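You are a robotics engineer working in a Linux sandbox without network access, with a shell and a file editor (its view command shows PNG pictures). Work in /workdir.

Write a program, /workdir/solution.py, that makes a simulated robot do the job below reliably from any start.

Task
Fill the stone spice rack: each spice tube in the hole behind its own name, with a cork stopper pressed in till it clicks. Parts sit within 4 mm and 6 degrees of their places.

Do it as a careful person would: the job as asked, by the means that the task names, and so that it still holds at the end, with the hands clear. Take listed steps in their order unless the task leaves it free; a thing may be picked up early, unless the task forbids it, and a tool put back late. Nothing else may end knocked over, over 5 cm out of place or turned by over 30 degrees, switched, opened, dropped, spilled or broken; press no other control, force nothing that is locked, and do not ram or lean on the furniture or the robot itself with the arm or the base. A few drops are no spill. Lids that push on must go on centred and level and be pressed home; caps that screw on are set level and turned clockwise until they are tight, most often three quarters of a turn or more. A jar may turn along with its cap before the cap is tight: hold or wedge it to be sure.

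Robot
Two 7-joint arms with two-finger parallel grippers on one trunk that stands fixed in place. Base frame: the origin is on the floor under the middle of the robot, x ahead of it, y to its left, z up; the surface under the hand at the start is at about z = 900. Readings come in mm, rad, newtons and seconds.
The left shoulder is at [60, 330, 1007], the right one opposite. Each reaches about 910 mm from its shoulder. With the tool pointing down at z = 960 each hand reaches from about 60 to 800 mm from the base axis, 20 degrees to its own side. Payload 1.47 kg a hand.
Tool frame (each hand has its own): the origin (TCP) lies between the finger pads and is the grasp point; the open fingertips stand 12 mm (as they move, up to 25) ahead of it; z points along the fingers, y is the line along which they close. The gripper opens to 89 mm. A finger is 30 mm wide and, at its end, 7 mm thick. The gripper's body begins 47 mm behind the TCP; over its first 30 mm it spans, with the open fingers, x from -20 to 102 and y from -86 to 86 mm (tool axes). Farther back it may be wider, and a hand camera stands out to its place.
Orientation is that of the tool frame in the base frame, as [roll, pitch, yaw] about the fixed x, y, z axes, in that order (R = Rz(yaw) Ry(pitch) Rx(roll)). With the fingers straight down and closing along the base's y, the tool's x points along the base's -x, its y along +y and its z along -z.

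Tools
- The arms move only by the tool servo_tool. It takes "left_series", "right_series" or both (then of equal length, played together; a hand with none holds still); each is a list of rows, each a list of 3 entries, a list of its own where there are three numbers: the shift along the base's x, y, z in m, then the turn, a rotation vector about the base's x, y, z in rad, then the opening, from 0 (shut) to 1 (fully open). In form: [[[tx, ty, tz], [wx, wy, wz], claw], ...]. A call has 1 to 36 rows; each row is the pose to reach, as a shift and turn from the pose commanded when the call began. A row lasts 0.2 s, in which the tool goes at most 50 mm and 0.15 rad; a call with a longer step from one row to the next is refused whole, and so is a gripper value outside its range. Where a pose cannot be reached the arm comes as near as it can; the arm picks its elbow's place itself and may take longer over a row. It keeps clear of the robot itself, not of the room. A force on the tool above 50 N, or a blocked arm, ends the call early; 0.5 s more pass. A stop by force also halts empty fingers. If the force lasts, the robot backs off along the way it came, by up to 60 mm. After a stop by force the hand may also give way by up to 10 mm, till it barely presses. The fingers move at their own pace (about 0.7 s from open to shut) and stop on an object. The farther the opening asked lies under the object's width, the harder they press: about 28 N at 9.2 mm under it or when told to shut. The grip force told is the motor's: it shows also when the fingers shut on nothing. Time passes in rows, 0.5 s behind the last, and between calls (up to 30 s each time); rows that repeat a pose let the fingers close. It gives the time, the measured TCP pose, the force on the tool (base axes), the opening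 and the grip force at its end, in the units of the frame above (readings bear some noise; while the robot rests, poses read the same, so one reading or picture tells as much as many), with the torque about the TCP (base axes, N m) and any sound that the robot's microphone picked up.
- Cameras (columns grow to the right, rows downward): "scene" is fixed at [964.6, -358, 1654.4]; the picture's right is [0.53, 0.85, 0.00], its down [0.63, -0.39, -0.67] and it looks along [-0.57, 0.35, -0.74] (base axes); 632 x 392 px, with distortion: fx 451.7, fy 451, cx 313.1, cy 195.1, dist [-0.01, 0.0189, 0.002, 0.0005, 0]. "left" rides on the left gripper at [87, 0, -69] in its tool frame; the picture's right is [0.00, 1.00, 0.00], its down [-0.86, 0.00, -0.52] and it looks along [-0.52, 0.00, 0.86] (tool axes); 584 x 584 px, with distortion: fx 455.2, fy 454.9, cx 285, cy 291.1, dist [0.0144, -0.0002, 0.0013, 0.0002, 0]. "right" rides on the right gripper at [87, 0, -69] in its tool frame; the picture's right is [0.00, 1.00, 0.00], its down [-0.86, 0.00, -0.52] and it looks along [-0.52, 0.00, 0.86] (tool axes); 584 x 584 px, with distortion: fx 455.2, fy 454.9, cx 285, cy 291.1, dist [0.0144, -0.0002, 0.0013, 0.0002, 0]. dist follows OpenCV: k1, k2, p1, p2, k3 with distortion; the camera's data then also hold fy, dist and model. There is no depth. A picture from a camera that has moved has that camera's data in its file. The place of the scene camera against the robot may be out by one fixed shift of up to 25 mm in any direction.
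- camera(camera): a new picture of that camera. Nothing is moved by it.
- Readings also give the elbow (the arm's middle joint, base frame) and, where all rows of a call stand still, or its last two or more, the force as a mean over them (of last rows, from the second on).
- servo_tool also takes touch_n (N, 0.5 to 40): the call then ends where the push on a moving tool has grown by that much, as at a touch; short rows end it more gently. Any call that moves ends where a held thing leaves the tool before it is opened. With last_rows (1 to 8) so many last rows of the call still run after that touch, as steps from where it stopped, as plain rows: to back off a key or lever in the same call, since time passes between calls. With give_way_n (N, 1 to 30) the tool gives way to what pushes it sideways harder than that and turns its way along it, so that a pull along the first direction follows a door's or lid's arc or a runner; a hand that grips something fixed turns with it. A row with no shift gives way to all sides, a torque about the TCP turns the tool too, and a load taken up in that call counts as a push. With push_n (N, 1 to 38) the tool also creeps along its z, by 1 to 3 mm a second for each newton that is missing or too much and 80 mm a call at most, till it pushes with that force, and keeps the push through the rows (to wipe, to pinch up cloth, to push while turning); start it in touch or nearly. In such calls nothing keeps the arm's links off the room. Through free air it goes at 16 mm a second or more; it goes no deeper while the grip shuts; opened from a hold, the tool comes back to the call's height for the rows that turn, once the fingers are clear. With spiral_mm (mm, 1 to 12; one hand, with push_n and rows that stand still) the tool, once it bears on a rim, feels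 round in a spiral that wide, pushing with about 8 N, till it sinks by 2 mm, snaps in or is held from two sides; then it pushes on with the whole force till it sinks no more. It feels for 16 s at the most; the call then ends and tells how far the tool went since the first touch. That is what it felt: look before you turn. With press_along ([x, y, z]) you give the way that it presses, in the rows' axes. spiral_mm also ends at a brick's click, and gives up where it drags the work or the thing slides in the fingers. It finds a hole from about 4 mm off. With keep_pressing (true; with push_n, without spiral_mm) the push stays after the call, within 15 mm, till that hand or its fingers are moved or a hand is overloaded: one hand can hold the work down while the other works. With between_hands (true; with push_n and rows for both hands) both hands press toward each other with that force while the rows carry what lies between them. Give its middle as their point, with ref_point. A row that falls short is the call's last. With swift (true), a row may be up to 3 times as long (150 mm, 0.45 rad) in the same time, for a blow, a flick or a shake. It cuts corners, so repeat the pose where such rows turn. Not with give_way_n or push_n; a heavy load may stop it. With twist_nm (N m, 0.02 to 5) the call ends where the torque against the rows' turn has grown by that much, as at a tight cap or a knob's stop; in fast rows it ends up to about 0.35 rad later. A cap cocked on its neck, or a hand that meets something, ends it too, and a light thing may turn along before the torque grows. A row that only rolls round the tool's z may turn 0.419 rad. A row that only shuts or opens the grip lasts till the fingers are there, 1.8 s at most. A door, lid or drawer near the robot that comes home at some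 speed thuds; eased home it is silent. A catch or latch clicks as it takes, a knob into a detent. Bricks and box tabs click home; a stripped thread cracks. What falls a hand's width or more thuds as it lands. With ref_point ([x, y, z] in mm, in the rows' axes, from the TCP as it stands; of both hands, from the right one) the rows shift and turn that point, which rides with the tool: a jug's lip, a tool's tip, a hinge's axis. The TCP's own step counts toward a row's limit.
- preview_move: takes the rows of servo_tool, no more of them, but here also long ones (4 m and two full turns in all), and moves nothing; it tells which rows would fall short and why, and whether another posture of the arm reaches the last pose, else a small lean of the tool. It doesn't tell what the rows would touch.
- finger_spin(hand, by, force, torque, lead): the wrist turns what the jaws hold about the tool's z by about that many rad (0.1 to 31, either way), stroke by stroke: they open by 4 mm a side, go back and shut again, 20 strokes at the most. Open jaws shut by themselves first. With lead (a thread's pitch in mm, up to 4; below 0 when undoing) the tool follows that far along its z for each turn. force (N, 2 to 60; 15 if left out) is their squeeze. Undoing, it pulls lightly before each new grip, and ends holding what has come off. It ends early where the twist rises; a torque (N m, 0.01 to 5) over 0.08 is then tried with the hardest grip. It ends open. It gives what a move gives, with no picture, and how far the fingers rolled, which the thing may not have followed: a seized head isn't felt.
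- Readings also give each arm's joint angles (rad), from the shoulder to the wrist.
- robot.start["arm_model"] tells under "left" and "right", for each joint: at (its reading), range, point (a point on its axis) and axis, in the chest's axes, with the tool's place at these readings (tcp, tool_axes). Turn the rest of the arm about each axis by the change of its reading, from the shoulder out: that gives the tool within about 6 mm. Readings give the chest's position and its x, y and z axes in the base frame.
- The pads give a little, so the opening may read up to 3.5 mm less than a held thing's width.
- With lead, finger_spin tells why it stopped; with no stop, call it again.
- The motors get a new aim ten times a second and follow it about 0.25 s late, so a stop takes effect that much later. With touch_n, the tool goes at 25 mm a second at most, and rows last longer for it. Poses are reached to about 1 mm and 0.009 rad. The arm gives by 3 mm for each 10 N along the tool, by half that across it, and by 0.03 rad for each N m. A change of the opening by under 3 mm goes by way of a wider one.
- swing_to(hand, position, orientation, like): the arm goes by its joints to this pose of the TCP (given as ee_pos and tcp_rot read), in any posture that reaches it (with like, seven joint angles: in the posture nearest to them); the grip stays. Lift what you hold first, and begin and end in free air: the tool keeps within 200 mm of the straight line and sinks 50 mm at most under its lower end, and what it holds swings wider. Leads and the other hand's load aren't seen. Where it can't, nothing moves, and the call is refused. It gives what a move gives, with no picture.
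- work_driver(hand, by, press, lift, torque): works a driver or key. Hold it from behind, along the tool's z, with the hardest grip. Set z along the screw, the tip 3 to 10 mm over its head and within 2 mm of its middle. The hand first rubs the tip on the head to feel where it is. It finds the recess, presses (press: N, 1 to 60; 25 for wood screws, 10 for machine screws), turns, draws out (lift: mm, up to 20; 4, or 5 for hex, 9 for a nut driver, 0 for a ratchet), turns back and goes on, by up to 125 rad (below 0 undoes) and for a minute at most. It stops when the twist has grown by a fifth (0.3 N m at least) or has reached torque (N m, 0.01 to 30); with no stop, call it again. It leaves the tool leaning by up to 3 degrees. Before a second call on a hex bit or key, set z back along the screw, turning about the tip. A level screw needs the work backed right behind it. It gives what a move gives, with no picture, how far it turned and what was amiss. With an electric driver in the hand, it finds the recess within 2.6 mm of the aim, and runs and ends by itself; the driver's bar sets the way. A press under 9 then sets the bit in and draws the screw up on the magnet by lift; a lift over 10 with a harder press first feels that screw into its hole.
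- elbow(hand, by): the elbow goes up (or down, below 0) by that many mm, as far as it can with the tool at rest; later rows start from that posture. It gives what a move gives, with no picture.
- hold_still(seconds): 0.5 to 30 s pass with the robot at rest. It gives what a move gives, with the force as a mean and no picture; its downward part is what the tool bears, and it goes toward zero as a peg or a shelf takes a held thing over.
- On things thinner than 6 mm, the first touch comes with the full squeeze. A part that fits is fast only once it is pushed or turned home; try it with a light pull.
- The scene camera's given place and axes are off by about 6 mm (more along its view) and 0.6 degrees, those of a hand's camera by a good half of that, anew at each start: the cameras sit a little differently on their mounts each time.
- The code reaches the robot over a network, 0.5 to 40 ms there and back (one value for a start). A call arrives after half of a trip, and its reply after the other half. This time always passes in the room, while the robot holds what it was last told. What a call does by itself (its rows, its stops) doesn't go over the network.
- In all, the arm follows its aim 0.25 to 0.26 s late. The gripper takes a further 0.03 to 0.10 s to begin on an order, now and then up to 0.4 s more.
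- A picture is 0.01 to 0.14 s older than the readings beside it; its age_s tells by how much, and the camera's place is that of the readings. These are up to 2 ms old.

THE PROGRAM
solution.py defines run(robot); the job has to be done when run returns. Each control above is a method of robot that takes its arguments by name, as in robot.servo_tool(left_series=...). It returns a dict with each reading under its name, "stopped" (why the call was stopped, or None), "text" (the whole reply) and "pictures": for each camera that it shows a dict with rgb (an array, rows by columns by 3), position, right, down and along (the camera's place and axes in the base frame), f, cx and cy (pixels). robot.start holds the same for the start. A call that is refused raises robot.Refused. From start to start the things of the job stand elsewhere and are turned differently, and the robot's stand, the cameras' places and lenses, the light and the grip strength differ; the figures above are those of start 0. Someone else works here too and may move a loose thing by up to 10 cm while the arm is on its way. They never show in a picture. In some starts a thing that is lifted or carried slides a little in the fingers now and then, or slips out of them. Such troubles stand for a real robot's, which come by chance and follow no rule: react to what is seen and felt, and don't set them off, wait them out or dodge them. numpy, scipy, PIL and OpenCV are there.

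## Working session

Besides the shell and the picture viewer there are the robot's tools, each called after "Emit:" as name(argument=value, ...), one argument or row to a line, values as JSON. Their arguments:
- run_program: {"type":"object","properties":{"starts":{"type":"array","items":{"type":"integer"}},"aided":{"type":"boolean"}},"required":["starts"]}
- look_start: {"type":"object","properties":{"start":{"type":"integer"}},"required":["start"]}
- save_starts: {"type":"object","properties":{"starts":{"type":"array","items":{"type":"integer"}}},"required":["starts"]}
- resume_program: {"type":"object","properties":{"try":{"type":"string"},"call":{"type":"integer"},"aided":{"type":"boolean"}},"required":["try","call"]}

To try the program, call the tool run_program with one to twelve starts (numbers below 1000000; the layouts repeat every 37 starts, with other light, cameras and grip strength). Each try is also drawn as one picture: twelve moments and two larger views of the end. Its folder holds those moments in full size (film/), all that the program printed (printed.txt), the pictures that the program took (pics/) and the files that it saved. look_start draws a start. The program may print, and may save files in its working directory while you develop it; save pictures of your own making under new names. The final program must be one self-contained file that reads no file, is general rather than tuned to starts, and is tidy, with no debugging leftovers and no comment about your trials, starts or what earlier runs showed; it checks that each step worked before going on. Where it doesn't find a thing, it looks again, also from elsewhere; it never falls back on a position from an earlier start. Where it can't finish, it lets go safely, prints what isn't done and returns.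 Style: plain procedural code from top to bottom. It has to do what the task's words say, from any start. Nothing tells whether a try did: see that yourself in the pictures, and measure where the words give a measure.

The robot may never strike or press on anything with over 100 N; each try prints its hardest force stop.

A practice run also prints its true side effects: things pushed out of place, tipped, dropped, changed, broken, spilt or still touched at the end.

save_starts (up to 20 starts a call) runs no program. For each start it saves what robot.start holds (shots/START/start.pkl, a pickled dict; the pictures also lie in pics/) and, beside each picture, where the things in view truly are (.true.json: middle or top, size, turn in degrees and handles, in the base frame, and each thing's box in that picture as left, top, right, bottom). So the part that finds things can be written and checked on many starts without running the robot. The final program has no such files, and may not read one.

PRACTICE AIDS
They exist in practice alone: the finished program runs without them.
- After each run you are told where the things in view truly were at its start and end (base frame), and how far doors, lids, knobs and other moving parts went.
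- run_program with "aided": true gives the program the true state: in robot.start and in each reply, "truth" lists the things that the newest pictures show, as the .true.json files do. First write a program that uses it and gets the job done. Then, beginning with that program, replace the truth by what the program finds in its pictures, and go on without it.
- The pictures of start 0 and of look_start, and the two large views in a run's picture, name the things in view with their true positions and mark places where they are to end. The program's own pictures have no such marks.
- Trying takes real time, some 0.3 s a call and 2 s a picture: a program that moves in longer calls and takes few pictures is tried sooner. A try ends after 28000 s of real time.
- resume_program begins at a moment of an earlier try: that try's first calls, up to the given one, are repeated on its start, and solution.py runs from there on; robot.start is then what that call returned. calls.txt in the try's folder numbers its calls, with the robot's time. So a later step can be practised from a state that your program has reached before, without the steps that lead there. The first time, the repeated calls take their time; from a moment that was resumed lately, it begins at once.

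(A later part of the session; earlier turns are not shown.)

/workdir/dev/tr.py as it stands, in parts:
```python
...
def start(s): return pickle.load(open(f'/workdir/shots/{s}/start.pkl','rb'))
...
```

View /workdir/dev/m_scene_12.jpg

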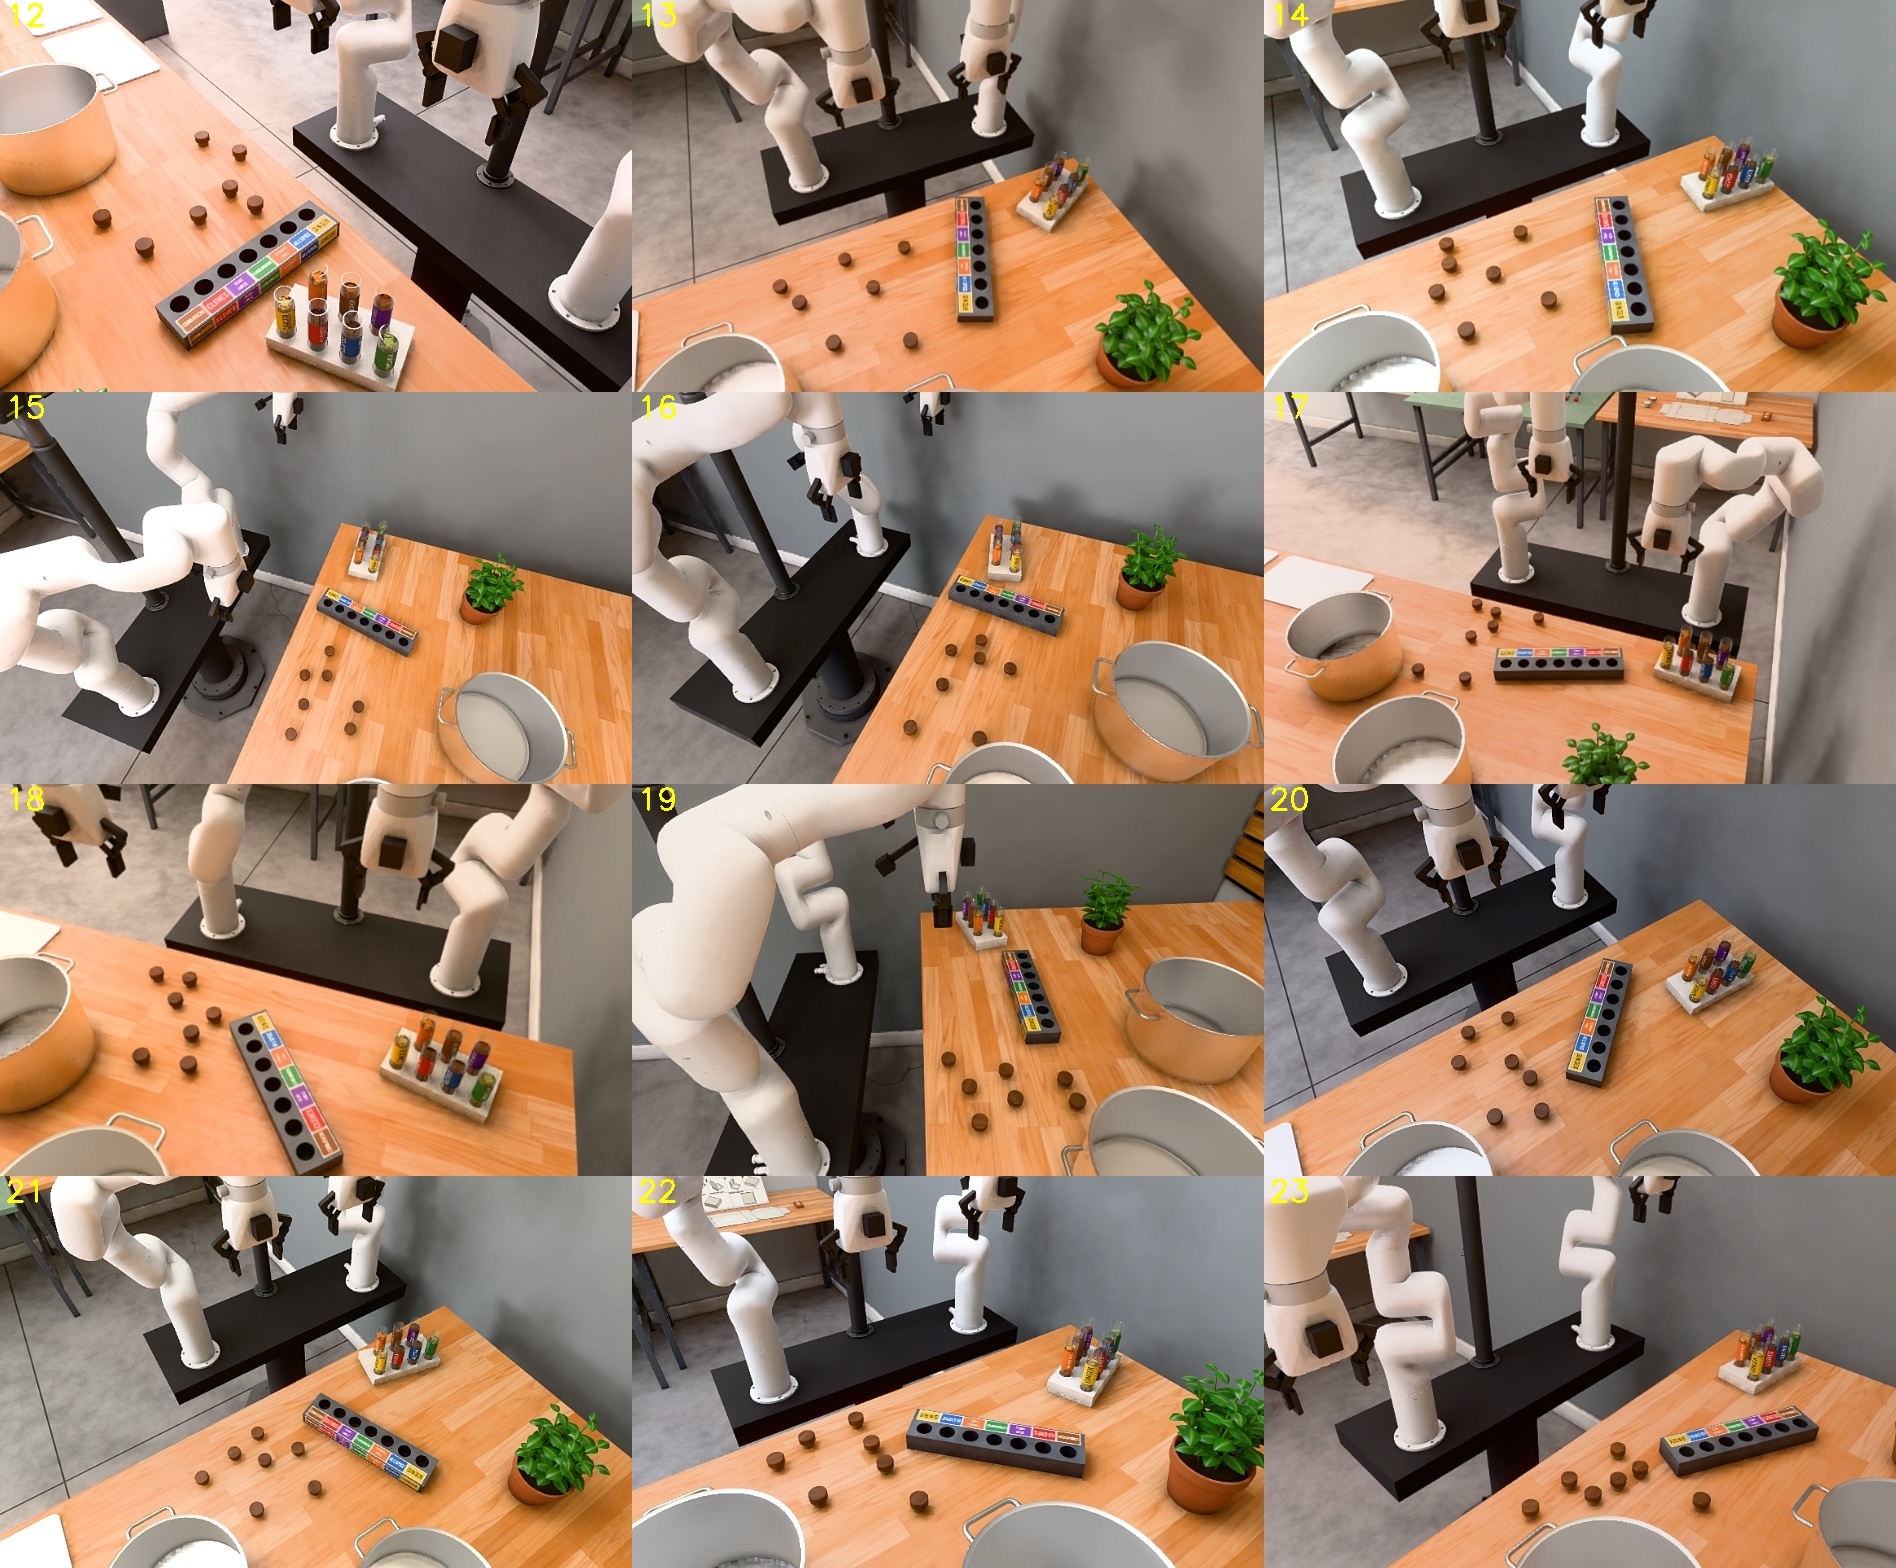

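View /workdir/dev/m_scene_24.jpg

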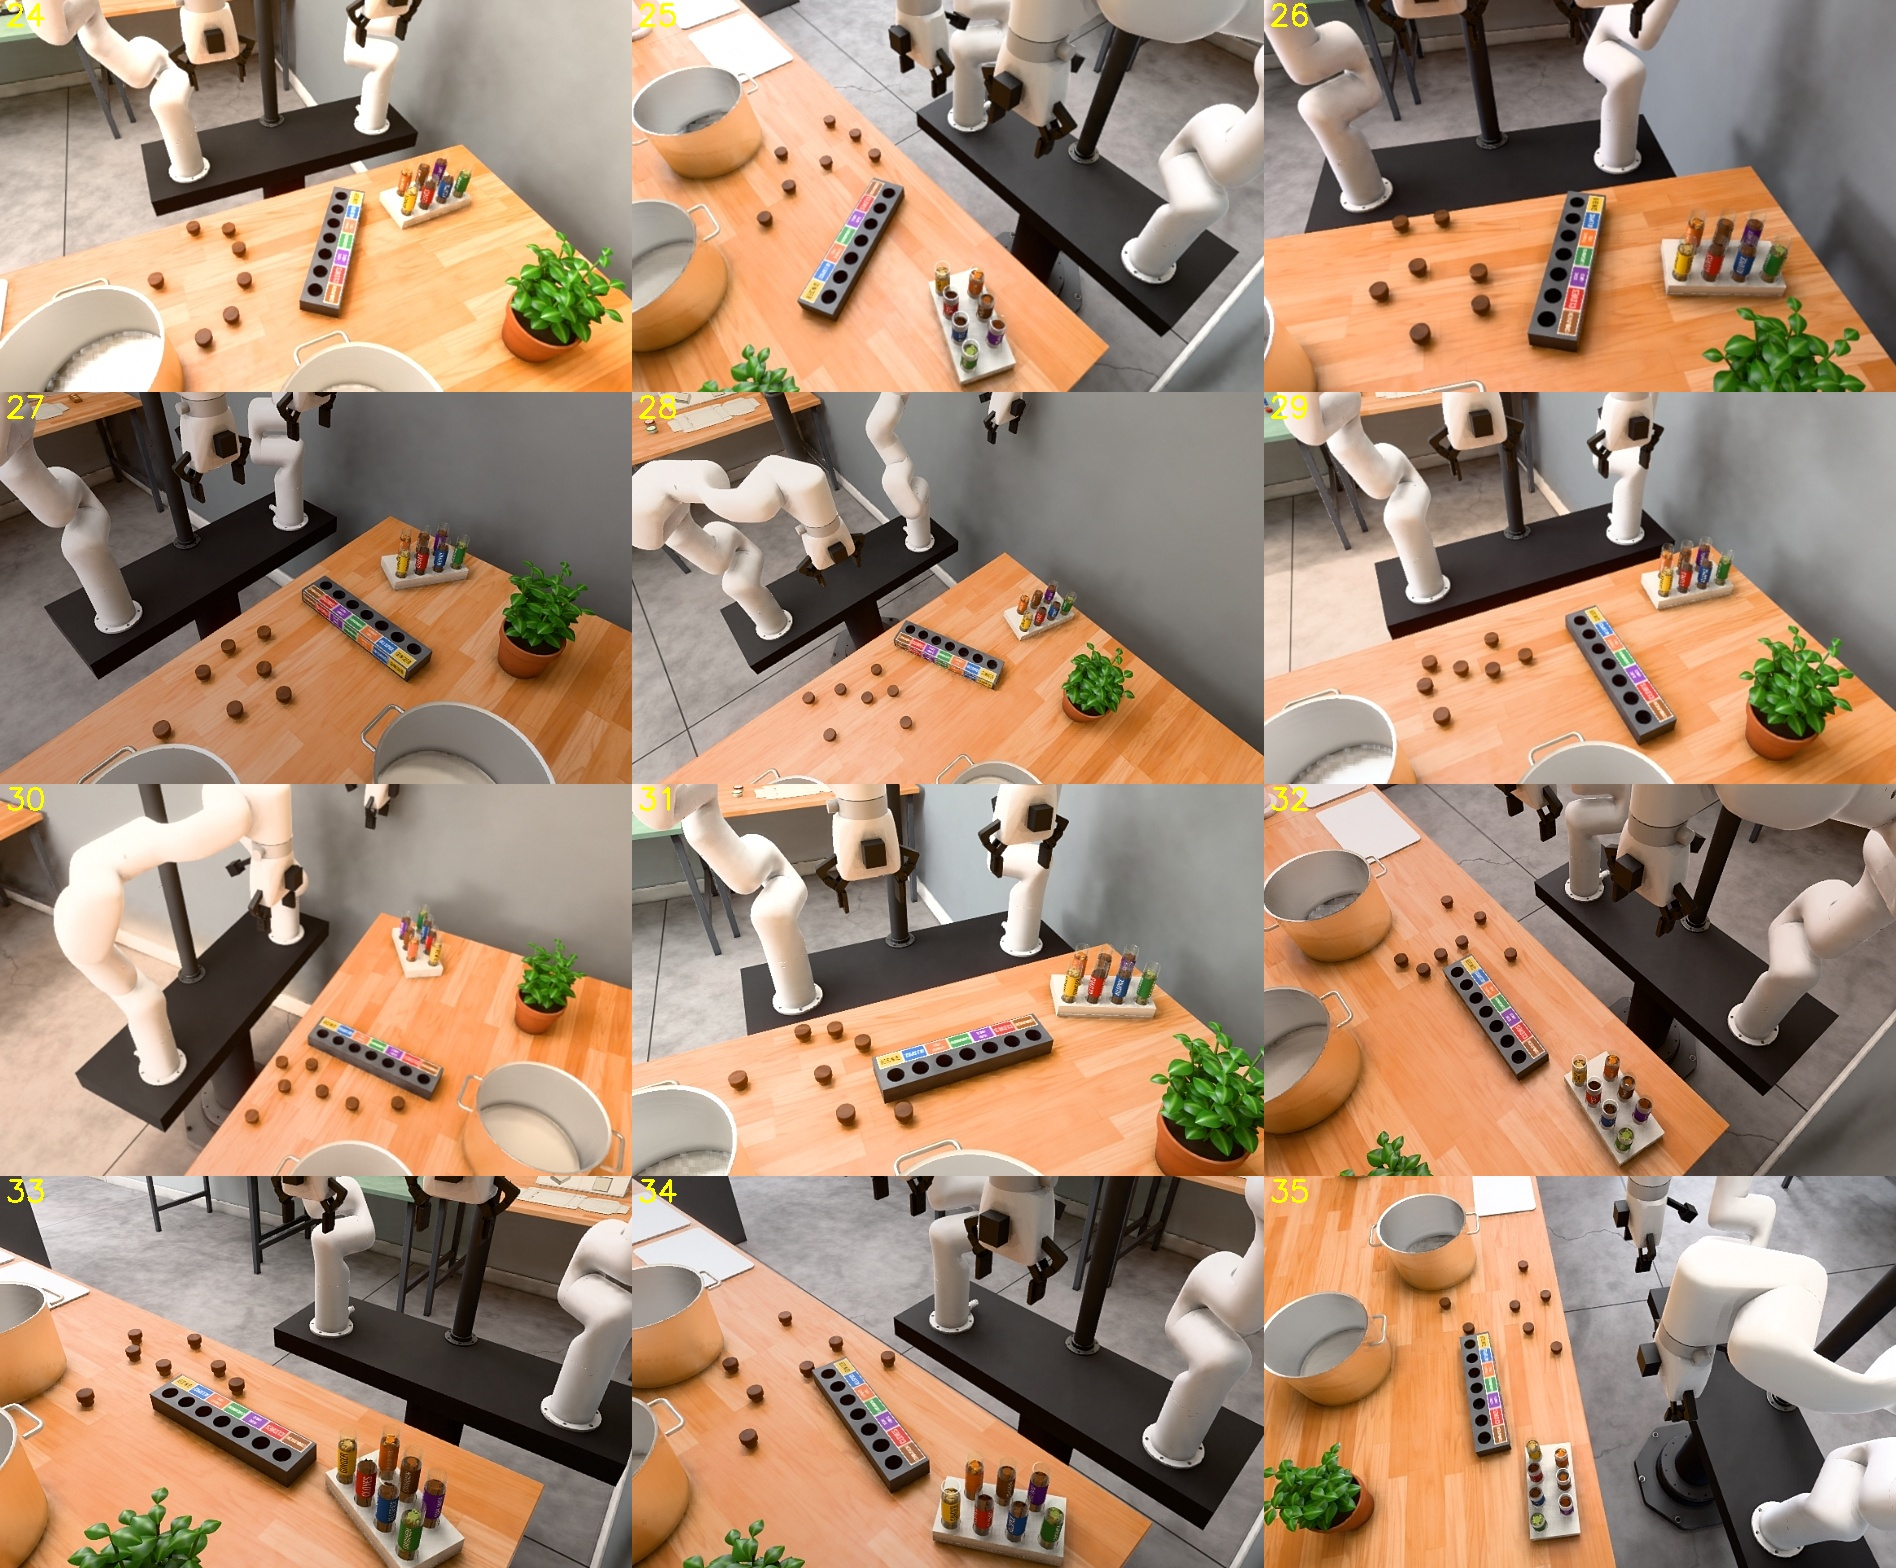

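View /workdir/dev/m_left_0.jpg

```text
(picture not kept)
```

```bash
cd /workdir; cat > dev/base.py <<'E'
import numpy as np, cv2, pickle, time
from scipy.spatial.transform import Rotation as Rot
SH={'left':np.array([60.,330,1007]),'right':np.array([60.,-330,1007])}
S={}
def tool(h,t):
    z=np.array([np.sin(t)*np.cos(h),np.sin(t)*np.sin(h),-np.cos(t)]); x=np.array([np.cos(t)*np.cos(h),np.cos(t)*np.sin(h),np.sin(t)])
    return np.stack([x,np.cross(z,x),z],1)
def pose(hand):
    r=S['r']; return np.array(r[hand+'_ee_pos'],float),Rot.from_euler('xyz',r[hand+'_tcp_rot']).as_matrix()
def upd(r):
    S['r']={**S.get('r',{}),**r}; return r
def go(robot,hand,p,R=None,claw=None,step=40,hold=0,**kw):
    p0,R0=pose(hand)
    if R is None:R=R0
    if claw is None: claw=S.get('claw'+hand,1.0)
    S['claw'+hand]=claw
    w=Rot.from_matrix(R@R0.T).as_rotvec(); d=np.array(p)-p0
    n=int(max(1,np.ceil(np.linalg.norm(d)/step),np.ceil(np.linalg.norm(w)/0.14)))
    rows=[[list(d*(i+1)/n/1000),list(w*(i+1)/n),claw] for i in range(n)]
    rows+=[rows[-1]]*hold
    t=time.time()
    r=upd(robot.servo_tool(**{hand+'_series':rows},**kw))
    p1,R1=pose(hand)
    print('go',hand,np.round(p,1),'err',np.round(p1-p,1),np.round(Rot.from_matrix(R1@R.T).as_rotvec(),3),'stop',r['stopped'],'F',r[hand+'_ft_force'],'gap',r[hand+'_finger_gap'],r[hand+'_grasp_force'],'q',r[hand+'_joint angles'],'t',r['time_s'],'pics',list(r.get('pictures',{})),round(time.time()-t,1))
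    return r
def flip(robot,hand):
    p,R=pose(hand)
    s=1 if hand=='left' else -1
    for k in range(2):
        p,R=pose(hand)
        go(robot,hand,p,Rot.from_rotvec([0,0,s*1.2]).as_matrix()@R)
def snap(robot,cam,name):
    r=robot.camera(camera=cam)
    pickle.dump((r,{k:v for k,v in S['r'].items() if k!='pictures'}),open(name+'.pkl','wb'))
    return r
def thing(tr,name): return [t for t in tr if t['name']==name]
E
cat dev/base.py > solution.py; cat >> solution.py <<'E'
def run(robot):
    upd(robot.start)
    print(type(robot.start['truth']), str(robot.start['truth'])[:300])
    flip(robot,'left')
    t=np.radians(31)
    r=go(robot,'left',[480,253,1120],tool(0,t))
    print(r['text'])
    r=snap(robot,'left','a0'); print(r['text'],list(r))
    go(robot,'left',[480,253,1060],tool(0,t)); snap(robot,'left','a1')
    go(robot,'left',[450,230,1060],tool(0,t)); snap(robot,'left','a2')
    go(robot,'left',[480,120,1120],tool(-0.6,t)); snap(robot,'left','a3')
    go(robot,'right',[330,-330,1160])
    go(robot,'left',[480,30,1100],tool(-0.6,t)); snap(robot,'left','a4')
    go(robot,'left',[480,30,1000],tool(-0.6,t)); snap(robot,'left','a5')
    snap(robot,'scene','a6')
    go(robot,'left',[400,250,1150],tool(0,t))
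    go(robot,'right',[400,-200,960],tool(np.pi,-0.5)); snap(robot,'right','a7')
    go(robot,'right',[400,-200,1100],tool(np.pi,0))
    flip(robot,'right')
    go(robot,'right',[450,-250,1150],tool(0,t)); snap(robot,'right','a8')
    go(robot,'right',[470,-254,980],tool(0,t)); snap(robot,'right','a9')
    snap(robot,'scene','a10')
E
```

```text
(no output)
```

Emit:
run_program(
  starts=[0],
  aided=true,
)

```text
start 0: the program ran to its end; ended at 27 s after 27 calls; force stops 0; side effects: none; picture: runs/003_start0/film.png
truly, at the start (base frame, mm): stone spice rack middle [518.0, 7.0, 919.0], turned -162.0 degrees; cinnamon tube middle [491.0, 252.0, 963.0], turned -114.0 degrees; cloves tube middle [547.0, 229.0, 963.0], turned -89.0 degrees; star anise tube middle [490.0, 300.0, 963.0], turned -64.0 degrees; cardamom tube middle [546.0, 325.0, 963.0], turned -114.0 degrees; orange peel tube middle [491.0, 204.0, 963.0], turned -89.0 degrees; allspice tube middle [546.0, 277.0, 963.0], turned -64.0 degrees; ginger tube middle [548.0, 181.0, 963.0], turned -114.0 degrees; cork stopper middle [391.0, -132.0, 913.0], turned -53.0 degrees; cork stopper middle [377.0, -273.0, 913.0], turned -99.0 degrees; cork stopper middle [483.0, -411.0, 913.0], turned -56.0 degrees; cork stopper middle [487.0, -254.0, 913.0], turned -78.0 degrees; cork stopper middle [374.0, -327.0, 913.0], turned -109.0 degrees; cork stopper middle [572.0, -199.0, 913.0], turned -69.0 degrees; cork stopper middle [615.0, -276.0, 913.0], turned -114.0 degrees; tube carrier middle [519.0, 253.0, 915.0], turned -89.0 degrees
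truly, at the end (base frame, mm): stone spice rack middle [518.0, 7.0, 919.0], turned -162.0 degrees; cinnamon tube middle [491.0, 252.0, 963.0], turned -114.0 degrees; cloves tube middle [547.0, 229.0, 963.0], turned -89.0 degrees; star anise tube middle [490.0, 300.0, 963.0], turned -64.0 degrees; cardamom tube middle [546.0, 325.0, 963.0], turned -114.0 degrees; orange peel tube middle [491.0, 204.0, 963.0], turned -89.0 degrees; allspice tube middle [546.0, 277.0, 963.0], turned -64.0 degrees; ginger tube middle [548.0, 181.0, 963.0], turned -114.0 degrees; cork stopper middle [391.0, -132.0, 913.0], turned -53.0 degrees; cork stopper middle [377.0, -273.0, 913.0], turned -99.0 degrees; cork stopper middle [483.0, -411.0, 913.0], turned -56.0 degrees; cork stopper middle [496.0, -314.0, 913.0], turned -87.0 degrees; cork stopper middle [374.0, -327.0, 913.0], turned -109.0 degrees; cork stopper middle [572.0, -199.0, 913.0], turned -69.0 degrees; cork stopper middle [615.0, -276.0, 913.0], turned -114.0 degrees; tube carrier middle [519.0, 253.0, 915.0], turned -89.0 degrees
0, 1.0, 0.0], [-0.0001, 0.0, 1.0]]
taken ['stopped', 'text', 'taken', 'truth', 'pictures']
go left [ 480  253 1060] err [-0.5  2.5 -1.4] [-0.001 -0.007  0.003] stop None F [-0.6, 0.1, 0.6] gap 89.0 0.0 q [0.066, -0.571, 0.133, 2.508, -0.052, 0.663, 0.234] t 7.6 pics [] 1.1
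go left [ 450  230 1060] err [-0.6 -0.6  0.6] [ 0.005 -0.002  0.005] stop None F [0.2, -0.9, -0.5] gap 89.0 0.1 q [0.091, -0.661, 0.199, 2.546, -0.04, 0.724, 0.305] t 8.3 pics [] 0.8
go left [ 480  120 1120] err [-0.6 -1.3  1.5] [ 0.004  0.006 -0.   ] stop None F [1.0, 0.1, -0.2] gap 89.0 0.2 q [0.396, -0.419, 0.033, 2.21, 0.136, 0.826, -0.237] t 9.8 pics [] 1.7
go right [ 330 -330 1160] err [ 0.7 -1.2 -0.7] [0.001 0.002 0.   ] stop None F [0.4, 0.1, 0.9] gap 88.8 0.0 q [0.885, -0.777, -0.469, 2.021, -0.333, 1.824, -2.691] t 11.6 pics [] 1.7
go left [ 480   30 1100] err [ 2.4  1.1 -0.7] [-0.001  0.001  0.   ] stop None F [0.5, 0.5, 0.1] gap 89.0 0.1 q [0.41, -0.264, 0.188, 2.143, 0.072, 0.717, -0.033] t 12.7 pics [] 1.3
go left [ 480   30 1000] err [ 0.5 -0.9 -1.2] [-0.004  0.    -0.001] stop None F [0.3, -0.1, -0.3] gap 89.0 0.0 q [0.41, -0.182, 0.211, 2.361, 0.063, 0.417, -0.021] t 13.8 pics [] 1.2
go left [ 400  250 1150] err [ 0.5 -0.2  0.1] [-0.002 -0.002  0.002] stop None F [0.6, 0.6, -0.8] gap 89.0 0.0 q [0.162, -0.836, 0.103, 2.393, -0.061, 1.054, 0.271] t 15.8 pics [] 1.5
go right [ 400 -200  960] err [-0.4  1.8  0.2] [-0.001  0.004  0.003] stop None F [-0.7, 0.3, -0.3] gap 88.8 0.1 q [0.826, -0.702, -0.368, 2.773, -0.747, 0.71, -2.159] t 17.7 pics [] 1.6
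go right [ 400 -200 1100] err [-0.9  1.5  3. ] [ 0.    -0.012  0.   ] stop None F [0.5, -1.2, 0.1] gap 88.8 0.0 q [1.035, -0.461, -0.501, 2.032, -0.223, 1.511, -2.552] t 19.0 pics [] 1.6
go right [ 399.1 -198.5 1103. ] err [ 0.8 -3.4 -2.2] [ 0.009  0.002 -0.005] stop None F [0.3, -0.4, 0.5] gap 88.8 0.0 q [0.778, -0.41, -0.323, 2.035, -0.131, 1.497, -1.445] t 21.3 pics [] 2.1
go right [ 399.9 -201.9 1100.8] err [-0.8  1.4 -1.7] [-0.     0.002 -0.002] stop None F [0.0, 0.0, 0.1] gap 88.8 0.1 q [0.581, -0.386, -0.169, 2.035, -0.065, 1.492, -0.305] t 23.6 pics [] 1.5
go right [ 450 -250 1150] err [0.3 0.  1.8] [ 0.001 -0.003  0.003] stop None F [-0.1, 0.2, 0.2] gap 88.8 0.0 q [0.349, -0.661, -0.056, 2.295, -0.22, 0.993, 0.365] t 25.6 pics [] 1.8
go right [ 470 -254  980] err [ 0.  -0.5 -0.9] [-0.001  0.005  0.002] stop None F [-0.8, -0.7, -0.4] gap 88.8 0.1 q [0.267, -0.508, -0.066, 2.686, -0.311, 0.452, 0.443] t 27.2 pics [] 1.8
```

```bash
cd /workdir; ls runs/003_start0 runs/003_start0/pics; head -c 2500 runs/003_start0/printed.txt; cat runs/003_start0/calls.txt | head -8; cd runs/003_start0; python3 -c "
import pickle,cv2,numpy as np
ims=[pickle.load(open(f'a{i}.pkl','rb'))[0]['pictures'] for i in [0,1,2,4,5,7,8,9]]
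ims=[list(i.values())[0]['rgb'][:,:,::-1] for i in ims]
cv2.imwrite('/workdir/dev/v.jpg',np.vstack([np.hstack(ims[:3]),np.hstack(ims[3:6])]),[1,92])
cv2.imwrite('/workdir/dev/v2.jpg',np.hstack(ims[6:]+[cv2.copyMakeBorder(pickle.load(open('a6.pkl','rb'))[0]['pictures']['scene']['rgb'][:,:,::-1],0,192,0,0,0)]),[1,92])
"
```

```text
runs/003_start0:
a0.pkl
a1.pkl
a10.pkl
a2.pkl
a3.pkl
a4.pkl
a5.pkl
a6.pkl
a7.pkl
a8.pkl
a9.pkl
calls.txt
film
film.png
pics
printed.txt
solution.py

runs/003_start0/pics:
000_left.json
000_left.png
000_right.json
000_right.png
000_scene.json
000_scene.png
005_left.json
005_left.png
007_left.json
007_left.png
009_left.json
009_left.png
011_left.json
011_left.png
015_left.json
015_left.png
017_left.json
017_left.png
018_scene.json
018_scene.png
021_right.json
021_right.png
028_right.json
028_right.png
030_right.json
030_right.png
031_scene.json
031_scene.png
<class 'list'> [{'name': 'stone spice rack', 'centre': [518.0, 7.0, 919.0], 'size': [315.0, 75.0, 38.0], 'yaw': -162.0, 'tilt': 0, 'foot_top_z': [900.0, 938.0]}, {'name': 'cinnamon tube', 'centre': [491.0, 252.0, 963.0], 'size': [27.0, 27.0, 110.0], 'yaw': -114.0, 'tilt': 0, 'foot_top_z': [908.0, 1018.0]}, {'name'
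go left [ 354.   167.1 1195. ] err [-0.6 -0.1  0.5] [0.001 0.002 0.002] stop None F [-0.6, 0.6, 0.1] gap 89.0 0.0 q [0.55, -0.38, -0.031, 1.752, -0.012, 1.773, -1.419] t 2.4 pics [] 2.0
go left [ 353.4  167.  1195.5] err [ 0.2  0.3 -0.2] [0.002 0.002 0.001] stop None F [0.4, -0.3, -0.7] gap 89.0 0.1 q [0.33, -0.384, 0.122, 1.751, 0.049, 1.775, -0.286] t 4.7 pics [] 1.8
go left [ 480  253 1120] err [ 0.1 -0.9  0.6] [ 0.003  0.003 -0.005] stop None F [0.2, -0.7, -0.2] gap 89.0 0.0 q [0.075, -0.572, 0.124, 2.325, -0.044, 0.857, 0.211] t 6.6 pics [] 1.3
time_s: 6.6
left_ee_pos: [480.1, 252.1, 1120.6]
left_tcp_rot: [-3.138, -0.538, -0.007]
left_ft_force: [0.2, -0.7, -0.2]
left_wrist_torque: [0.03, -0.01, -0.03]
left_finger_gap: 89.0
left_grasp_force: 0.0
left_joint angles: [0.075, -0.572, 0.124, 2.325, -0.044, 0.857, 0.211]
left_elbow: [-52.4, 331.4, 1281.4]
right_ee_pos: [368.1, -133.3, 1159.9]
right_tcp_rot: [3.141, 0.0, -3.142]
right_ft_force: [-0.2, 0.0, 0.1]
right_wrist_torque: [0.02, 0.0, 0.02]
right_finger_gap: 88.8
right_grasp_force: 0.1
right_joint angles: [1.042, -0.36, -0.358, 1.817, -0.124, 1.663, -2.447]
right_elbow: [45.9, -387.0, 1297.4]
left joints allow a turn about the tool's z of: [4.014, -3.665]
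chest position: [-0.3, 0.1, 1007.0]
chest axes: [[1.0, 0.0, 0.0001], [0.0, 1.0, 0.0], [-0.0001, 0.0, 1.0]]
taken ['stopped', 'text', 'taken', 'truth', 'pictures']
go left [ 480  253 1060] err [-0.5  2.5 -1.4] [-0.001 -0.007  0.003] stop None F [-0.6, 0.1, 0.6] gap 89.0 0.0 q [0.066, -0.571, 0.133, 2.508, -0.052, 0.663, 0.234] t 7.6 pics [] 1.1
go left [ 450  230 1060] err [-0.6 -0.6  0.6] [ 0.005 -0.002  0.005] stop None F [0.2, -0.9, -0.5] gap 89.0 0.1 q [0.091, -0.661, 0.199, 2.546, -0.04, 0.724, 0.305] t 8.3 pics [] 0.8
go left [ 480  120 1120] err [-0.6 -1.3  1.5] [ 0.004  0.006 -0.   ] stop None F [1.0, 0.1, -0.2] gap 89.0 0.2 q [0.396, -0.419, 0.033, 2.21, 0.136, 0.826, -0.237] t 9.8 pics [] 1.7
go right [ 330 -330 1160] err [ 0.7 -1.2 -0.7] [0.001 0.002 0.   ] stop None F [0.4, 0.1, 0.9] gap 88.8 0.0 q [0.885, -0.777, -0.469, 2.021, -0.333, 1.824, -2.691] t 11.6 pics [] 1.7
go left [ 480   30 1100] err [ 2.4  1.1 -0.7] [-0.001  0.0011 2.4 s servo_tool
2 4.7 s servo_tool
3 6.6 s servo_tool
4 6.6 s camera
5 7.6 s servo_tool
6 7.6 s camera
7 8.3 s servo_tool
8 8.3 s camera
```

View /workdir/dev/v.jpg

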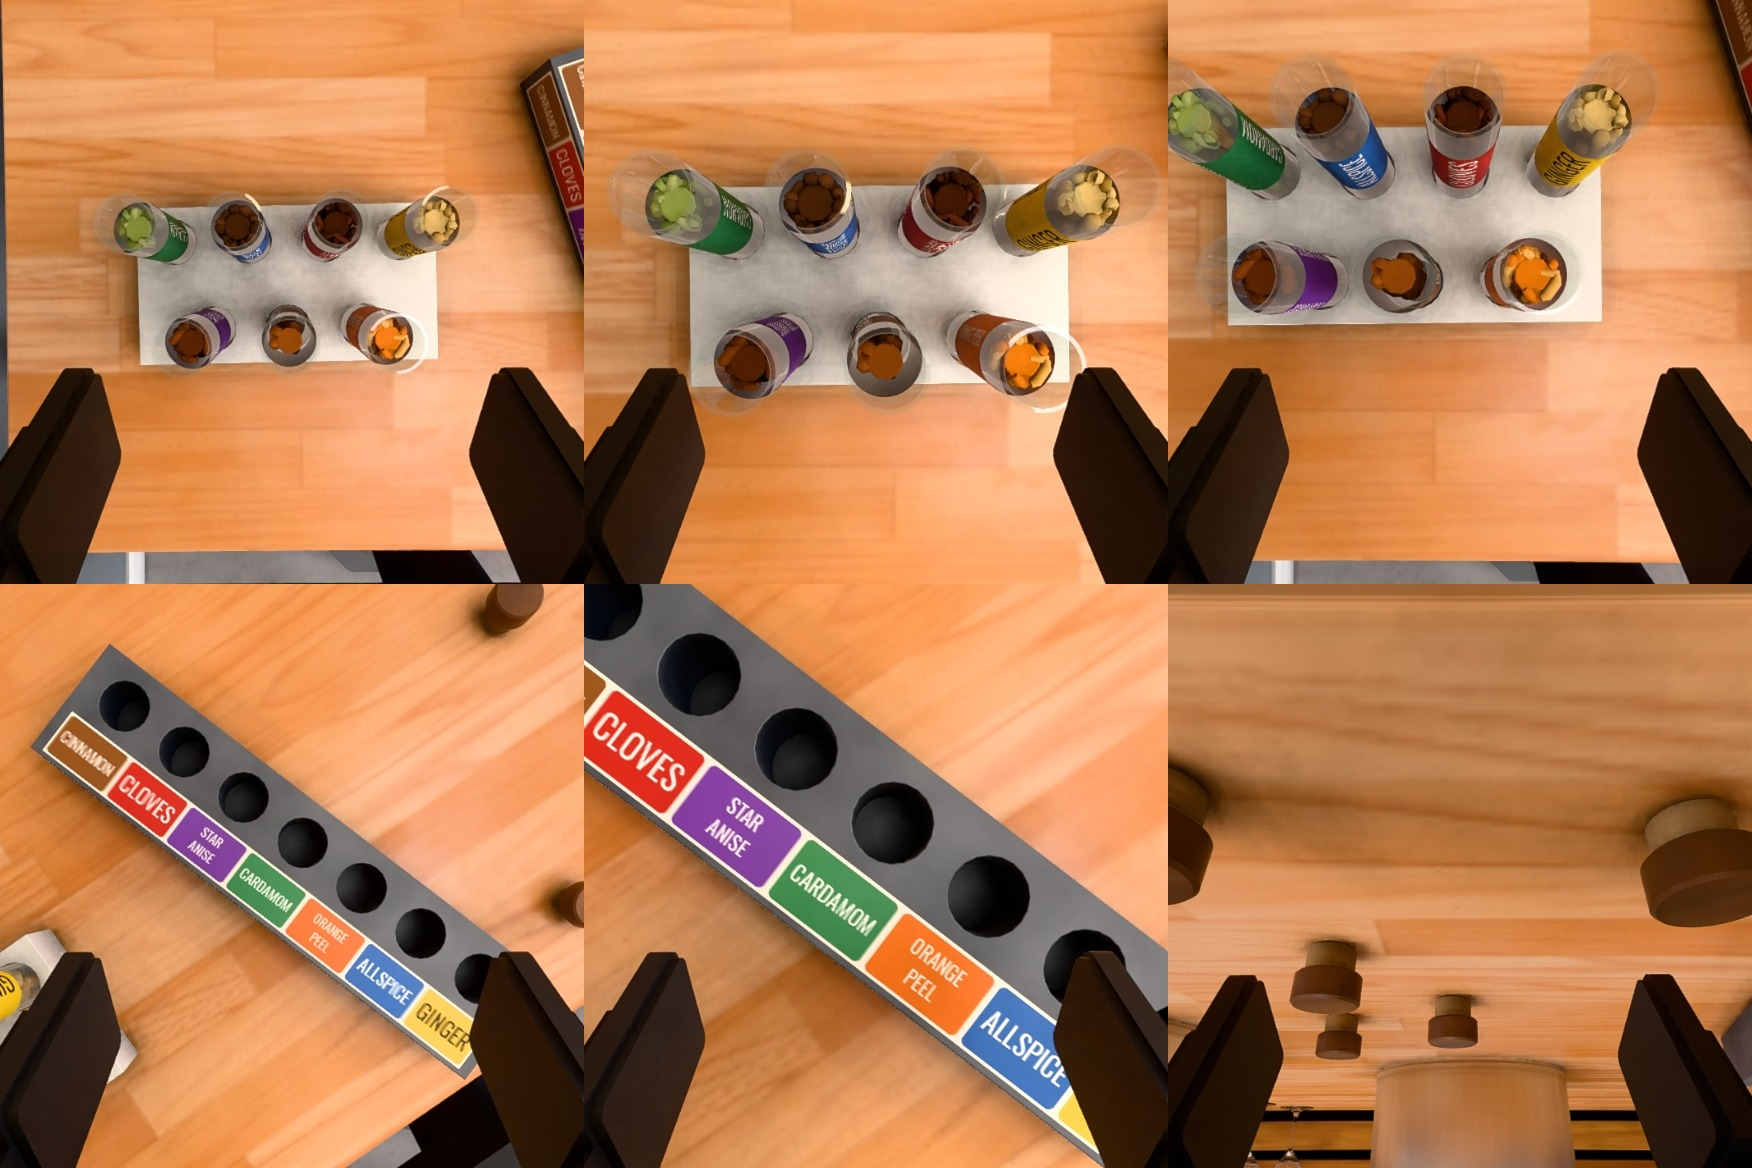

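View /workdir/dev/v2.jpg

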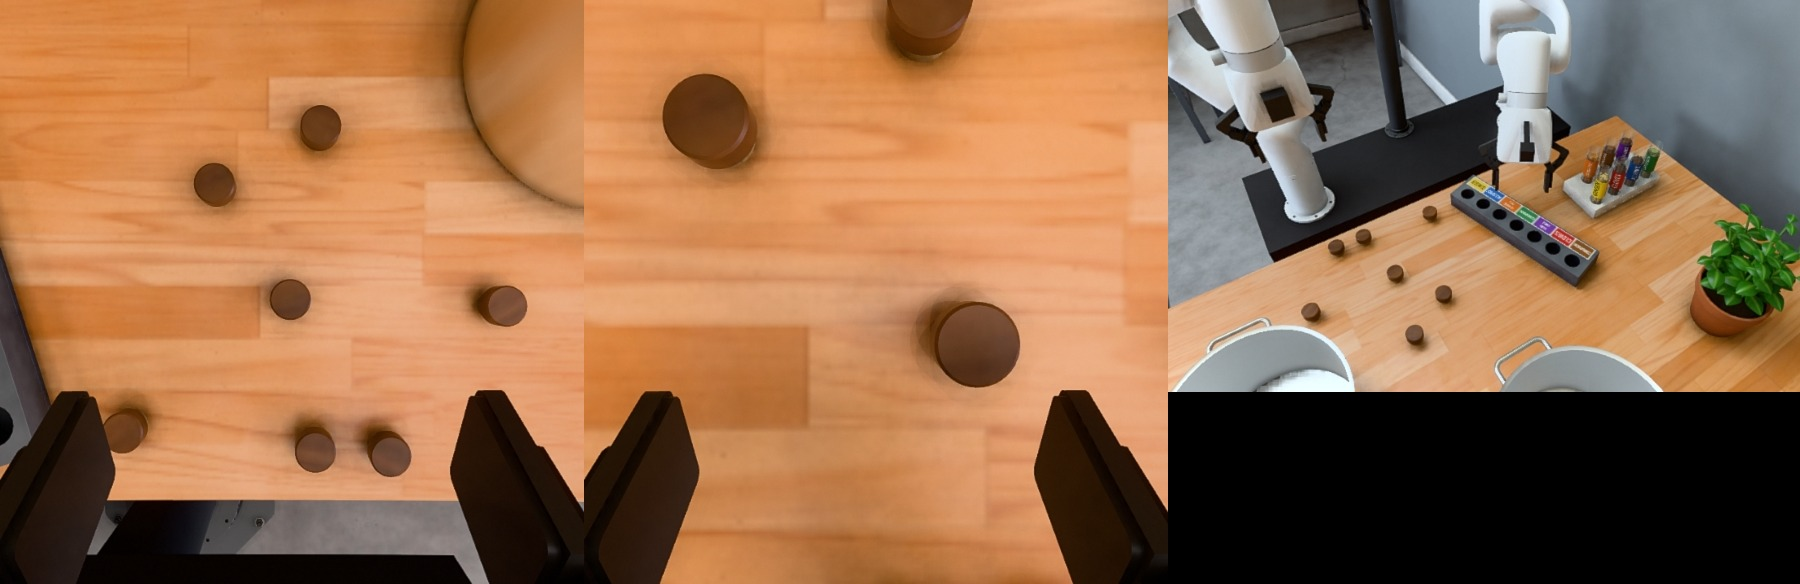

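```bash
cd /workdir; cat > dev/geo.py <<'E'
import numpy as np, cv2, pickle
from scipy.spatial.transform import Rotation as Rot
def camof(p,corr=None):
    R=np.stack([p['right'],p['down'],p['along']],1).astype(float)
    u,_,vt=np.linalg.svd(R); R=u@vt
    c=np.array(p['position'],float)
    if corr is not None:
        c=c+R@corr[:3]; R=R@Rot.from_rotvec(corr[3:]).as_matrix()
    return dict(c=c,R=R,K=np.array([[p['f'],0,p['cx']],[0,p.get('fy',p['f']),p['cy']],[0,0,1.]]),d=np.array(p.get('dist',[0]*5),float),rgb=p['rgb'])
def proj(cam,P):
    P=np.asarray(P,float); q=(P-cam['c'])@cam['R']; z=np.maximum(q[...,2],1e-3)
    x=q[...,0]/z;y=q[...,1]/z;k1,k2,p1,p2,k3=cam['d'];r2=np.minimum(x*x+y*y,4)
    s=1+r2*(k1+r2*(k2+r2*k3))
    xd=x*s+2*p1*x*y+p2*(r2+2*x*x); yd=y*s+p1*(r2+2*y*y)+2*p2*x*y
    K=cam['K'];return np.stack([K[0,0]*xd+K[0,2],K[1,1]*yd+K[1,2]],-1)
def back(cam,uv,z):
    uv=np.asarray(uv,float); n=cv2.undistortPoints(uv.reshape(-1,1,2),cam['K'],cam['d']).reshape(-1,2)
    d=np.c_[n,np.ones(len(n))]@cam['R'].T
    return (cam['c']+d*((z-cam['c'][2])/d[:,2:3])).reshape(uv.shape[:-1]+(3,))
def samp(img,uv):
    sh=uv.shape[:-1]; uv=uv.astype(np.float32).reshape(-1,sh[-1],2)
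    return cv2.remap(img,uv[...,0],uv[...,1],cv2.INTER_LINEAR).reshape(sh+img.shape[2:])
def ortho(cam,c,yaw,z,hx,hy,res):
    xs=np.arange(-hx,hx+1e-6,res);ys=np.arange(hy,-hy-1e-6,-res);X,Y=np.meshgrid(xs,ys)
    P=np.stack([c[0]+np.cos(yaw)*X-np.sin(yaw)*Y,c[1]+np.sin(yaw)*X+np.cos(yaw)*Y,X*0+z],-1)
    return samp(cam['rgb'],proj(cam,P))
E
cat > dev/t1.py <<'E'
import sys; sys.path.insert(0,'/workdir/dev')
from geo import *
ims=[]
for i in [4,5]:
    r,st=pickle.load(open(f'runs/003_start0/a{i}.pkl','rb')); cam=camof(r['pictures']['left'])
    o=ortho(cam,[518,7],np.radians(-162),938,170,50,0.25); ims.append(o)
    g=o.astype(float).max(2); m=(g<45)&(g>0)
    m=cv2.morphologyEx(m.astype(np.uint8),cv2.MORPH_OPEN,np.ones((9,9)))
    n,l,s,c=cv2.connectedComponentsWithStats(m)
    for k in range(1,n): print(i,(c[k][0]*.25-170).round(2),(50-c[k][1]*.25).round(2),(2*np.sqrt(s[k,4]/np.pi)*.25).round(2))
cv2.imwrite('dev/v.jpg',np.vstack(ims)[:,:,::-1])
r,st=pickle.load(open(f'runs/003_start0/a7.pkl','rb'));a=r['pictures']['right']['rgb'][190:370,440:584]
r,st=pickle.load(open(f'runs/003_start0/a2.pkl','rb'));b=r['pictures']['left']['rgb'][30:330,0:520]
cv2.imwrite('dev/v2.jpg',np.hstack([cv2.resize(a,(600,750),interpolation=cv2.INTER_CUBIC),cv2.resize(b,(1300,750),interpolation=cv2.INTER_CUBIC)])[:,:,::-1])
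E
python3 dev/t1.py
```

```text
4 151.36 26.31 24.98
4 0.58 18.49 26.65
4 44.65 18.46 26.18
4 87.44 18.17 26.95
4 126.11 17.03 23.11
4 -131.22 16.99 28.57
4 -87.6 17.17 28.68
4 -44.07 17.35 28.87
4 164.79 -40.02 17.24
5 82.18 19.04 19.42
5 -87.72 17.75 28.9
5 -43.53 17.92 29.39
5 1.82 19.42 26.7
5 45.65 18.61 27.26
5 -127.23 16.53 21.67
5 114.15 9.35 24.9
5 148.74 -17.08 9.81
```

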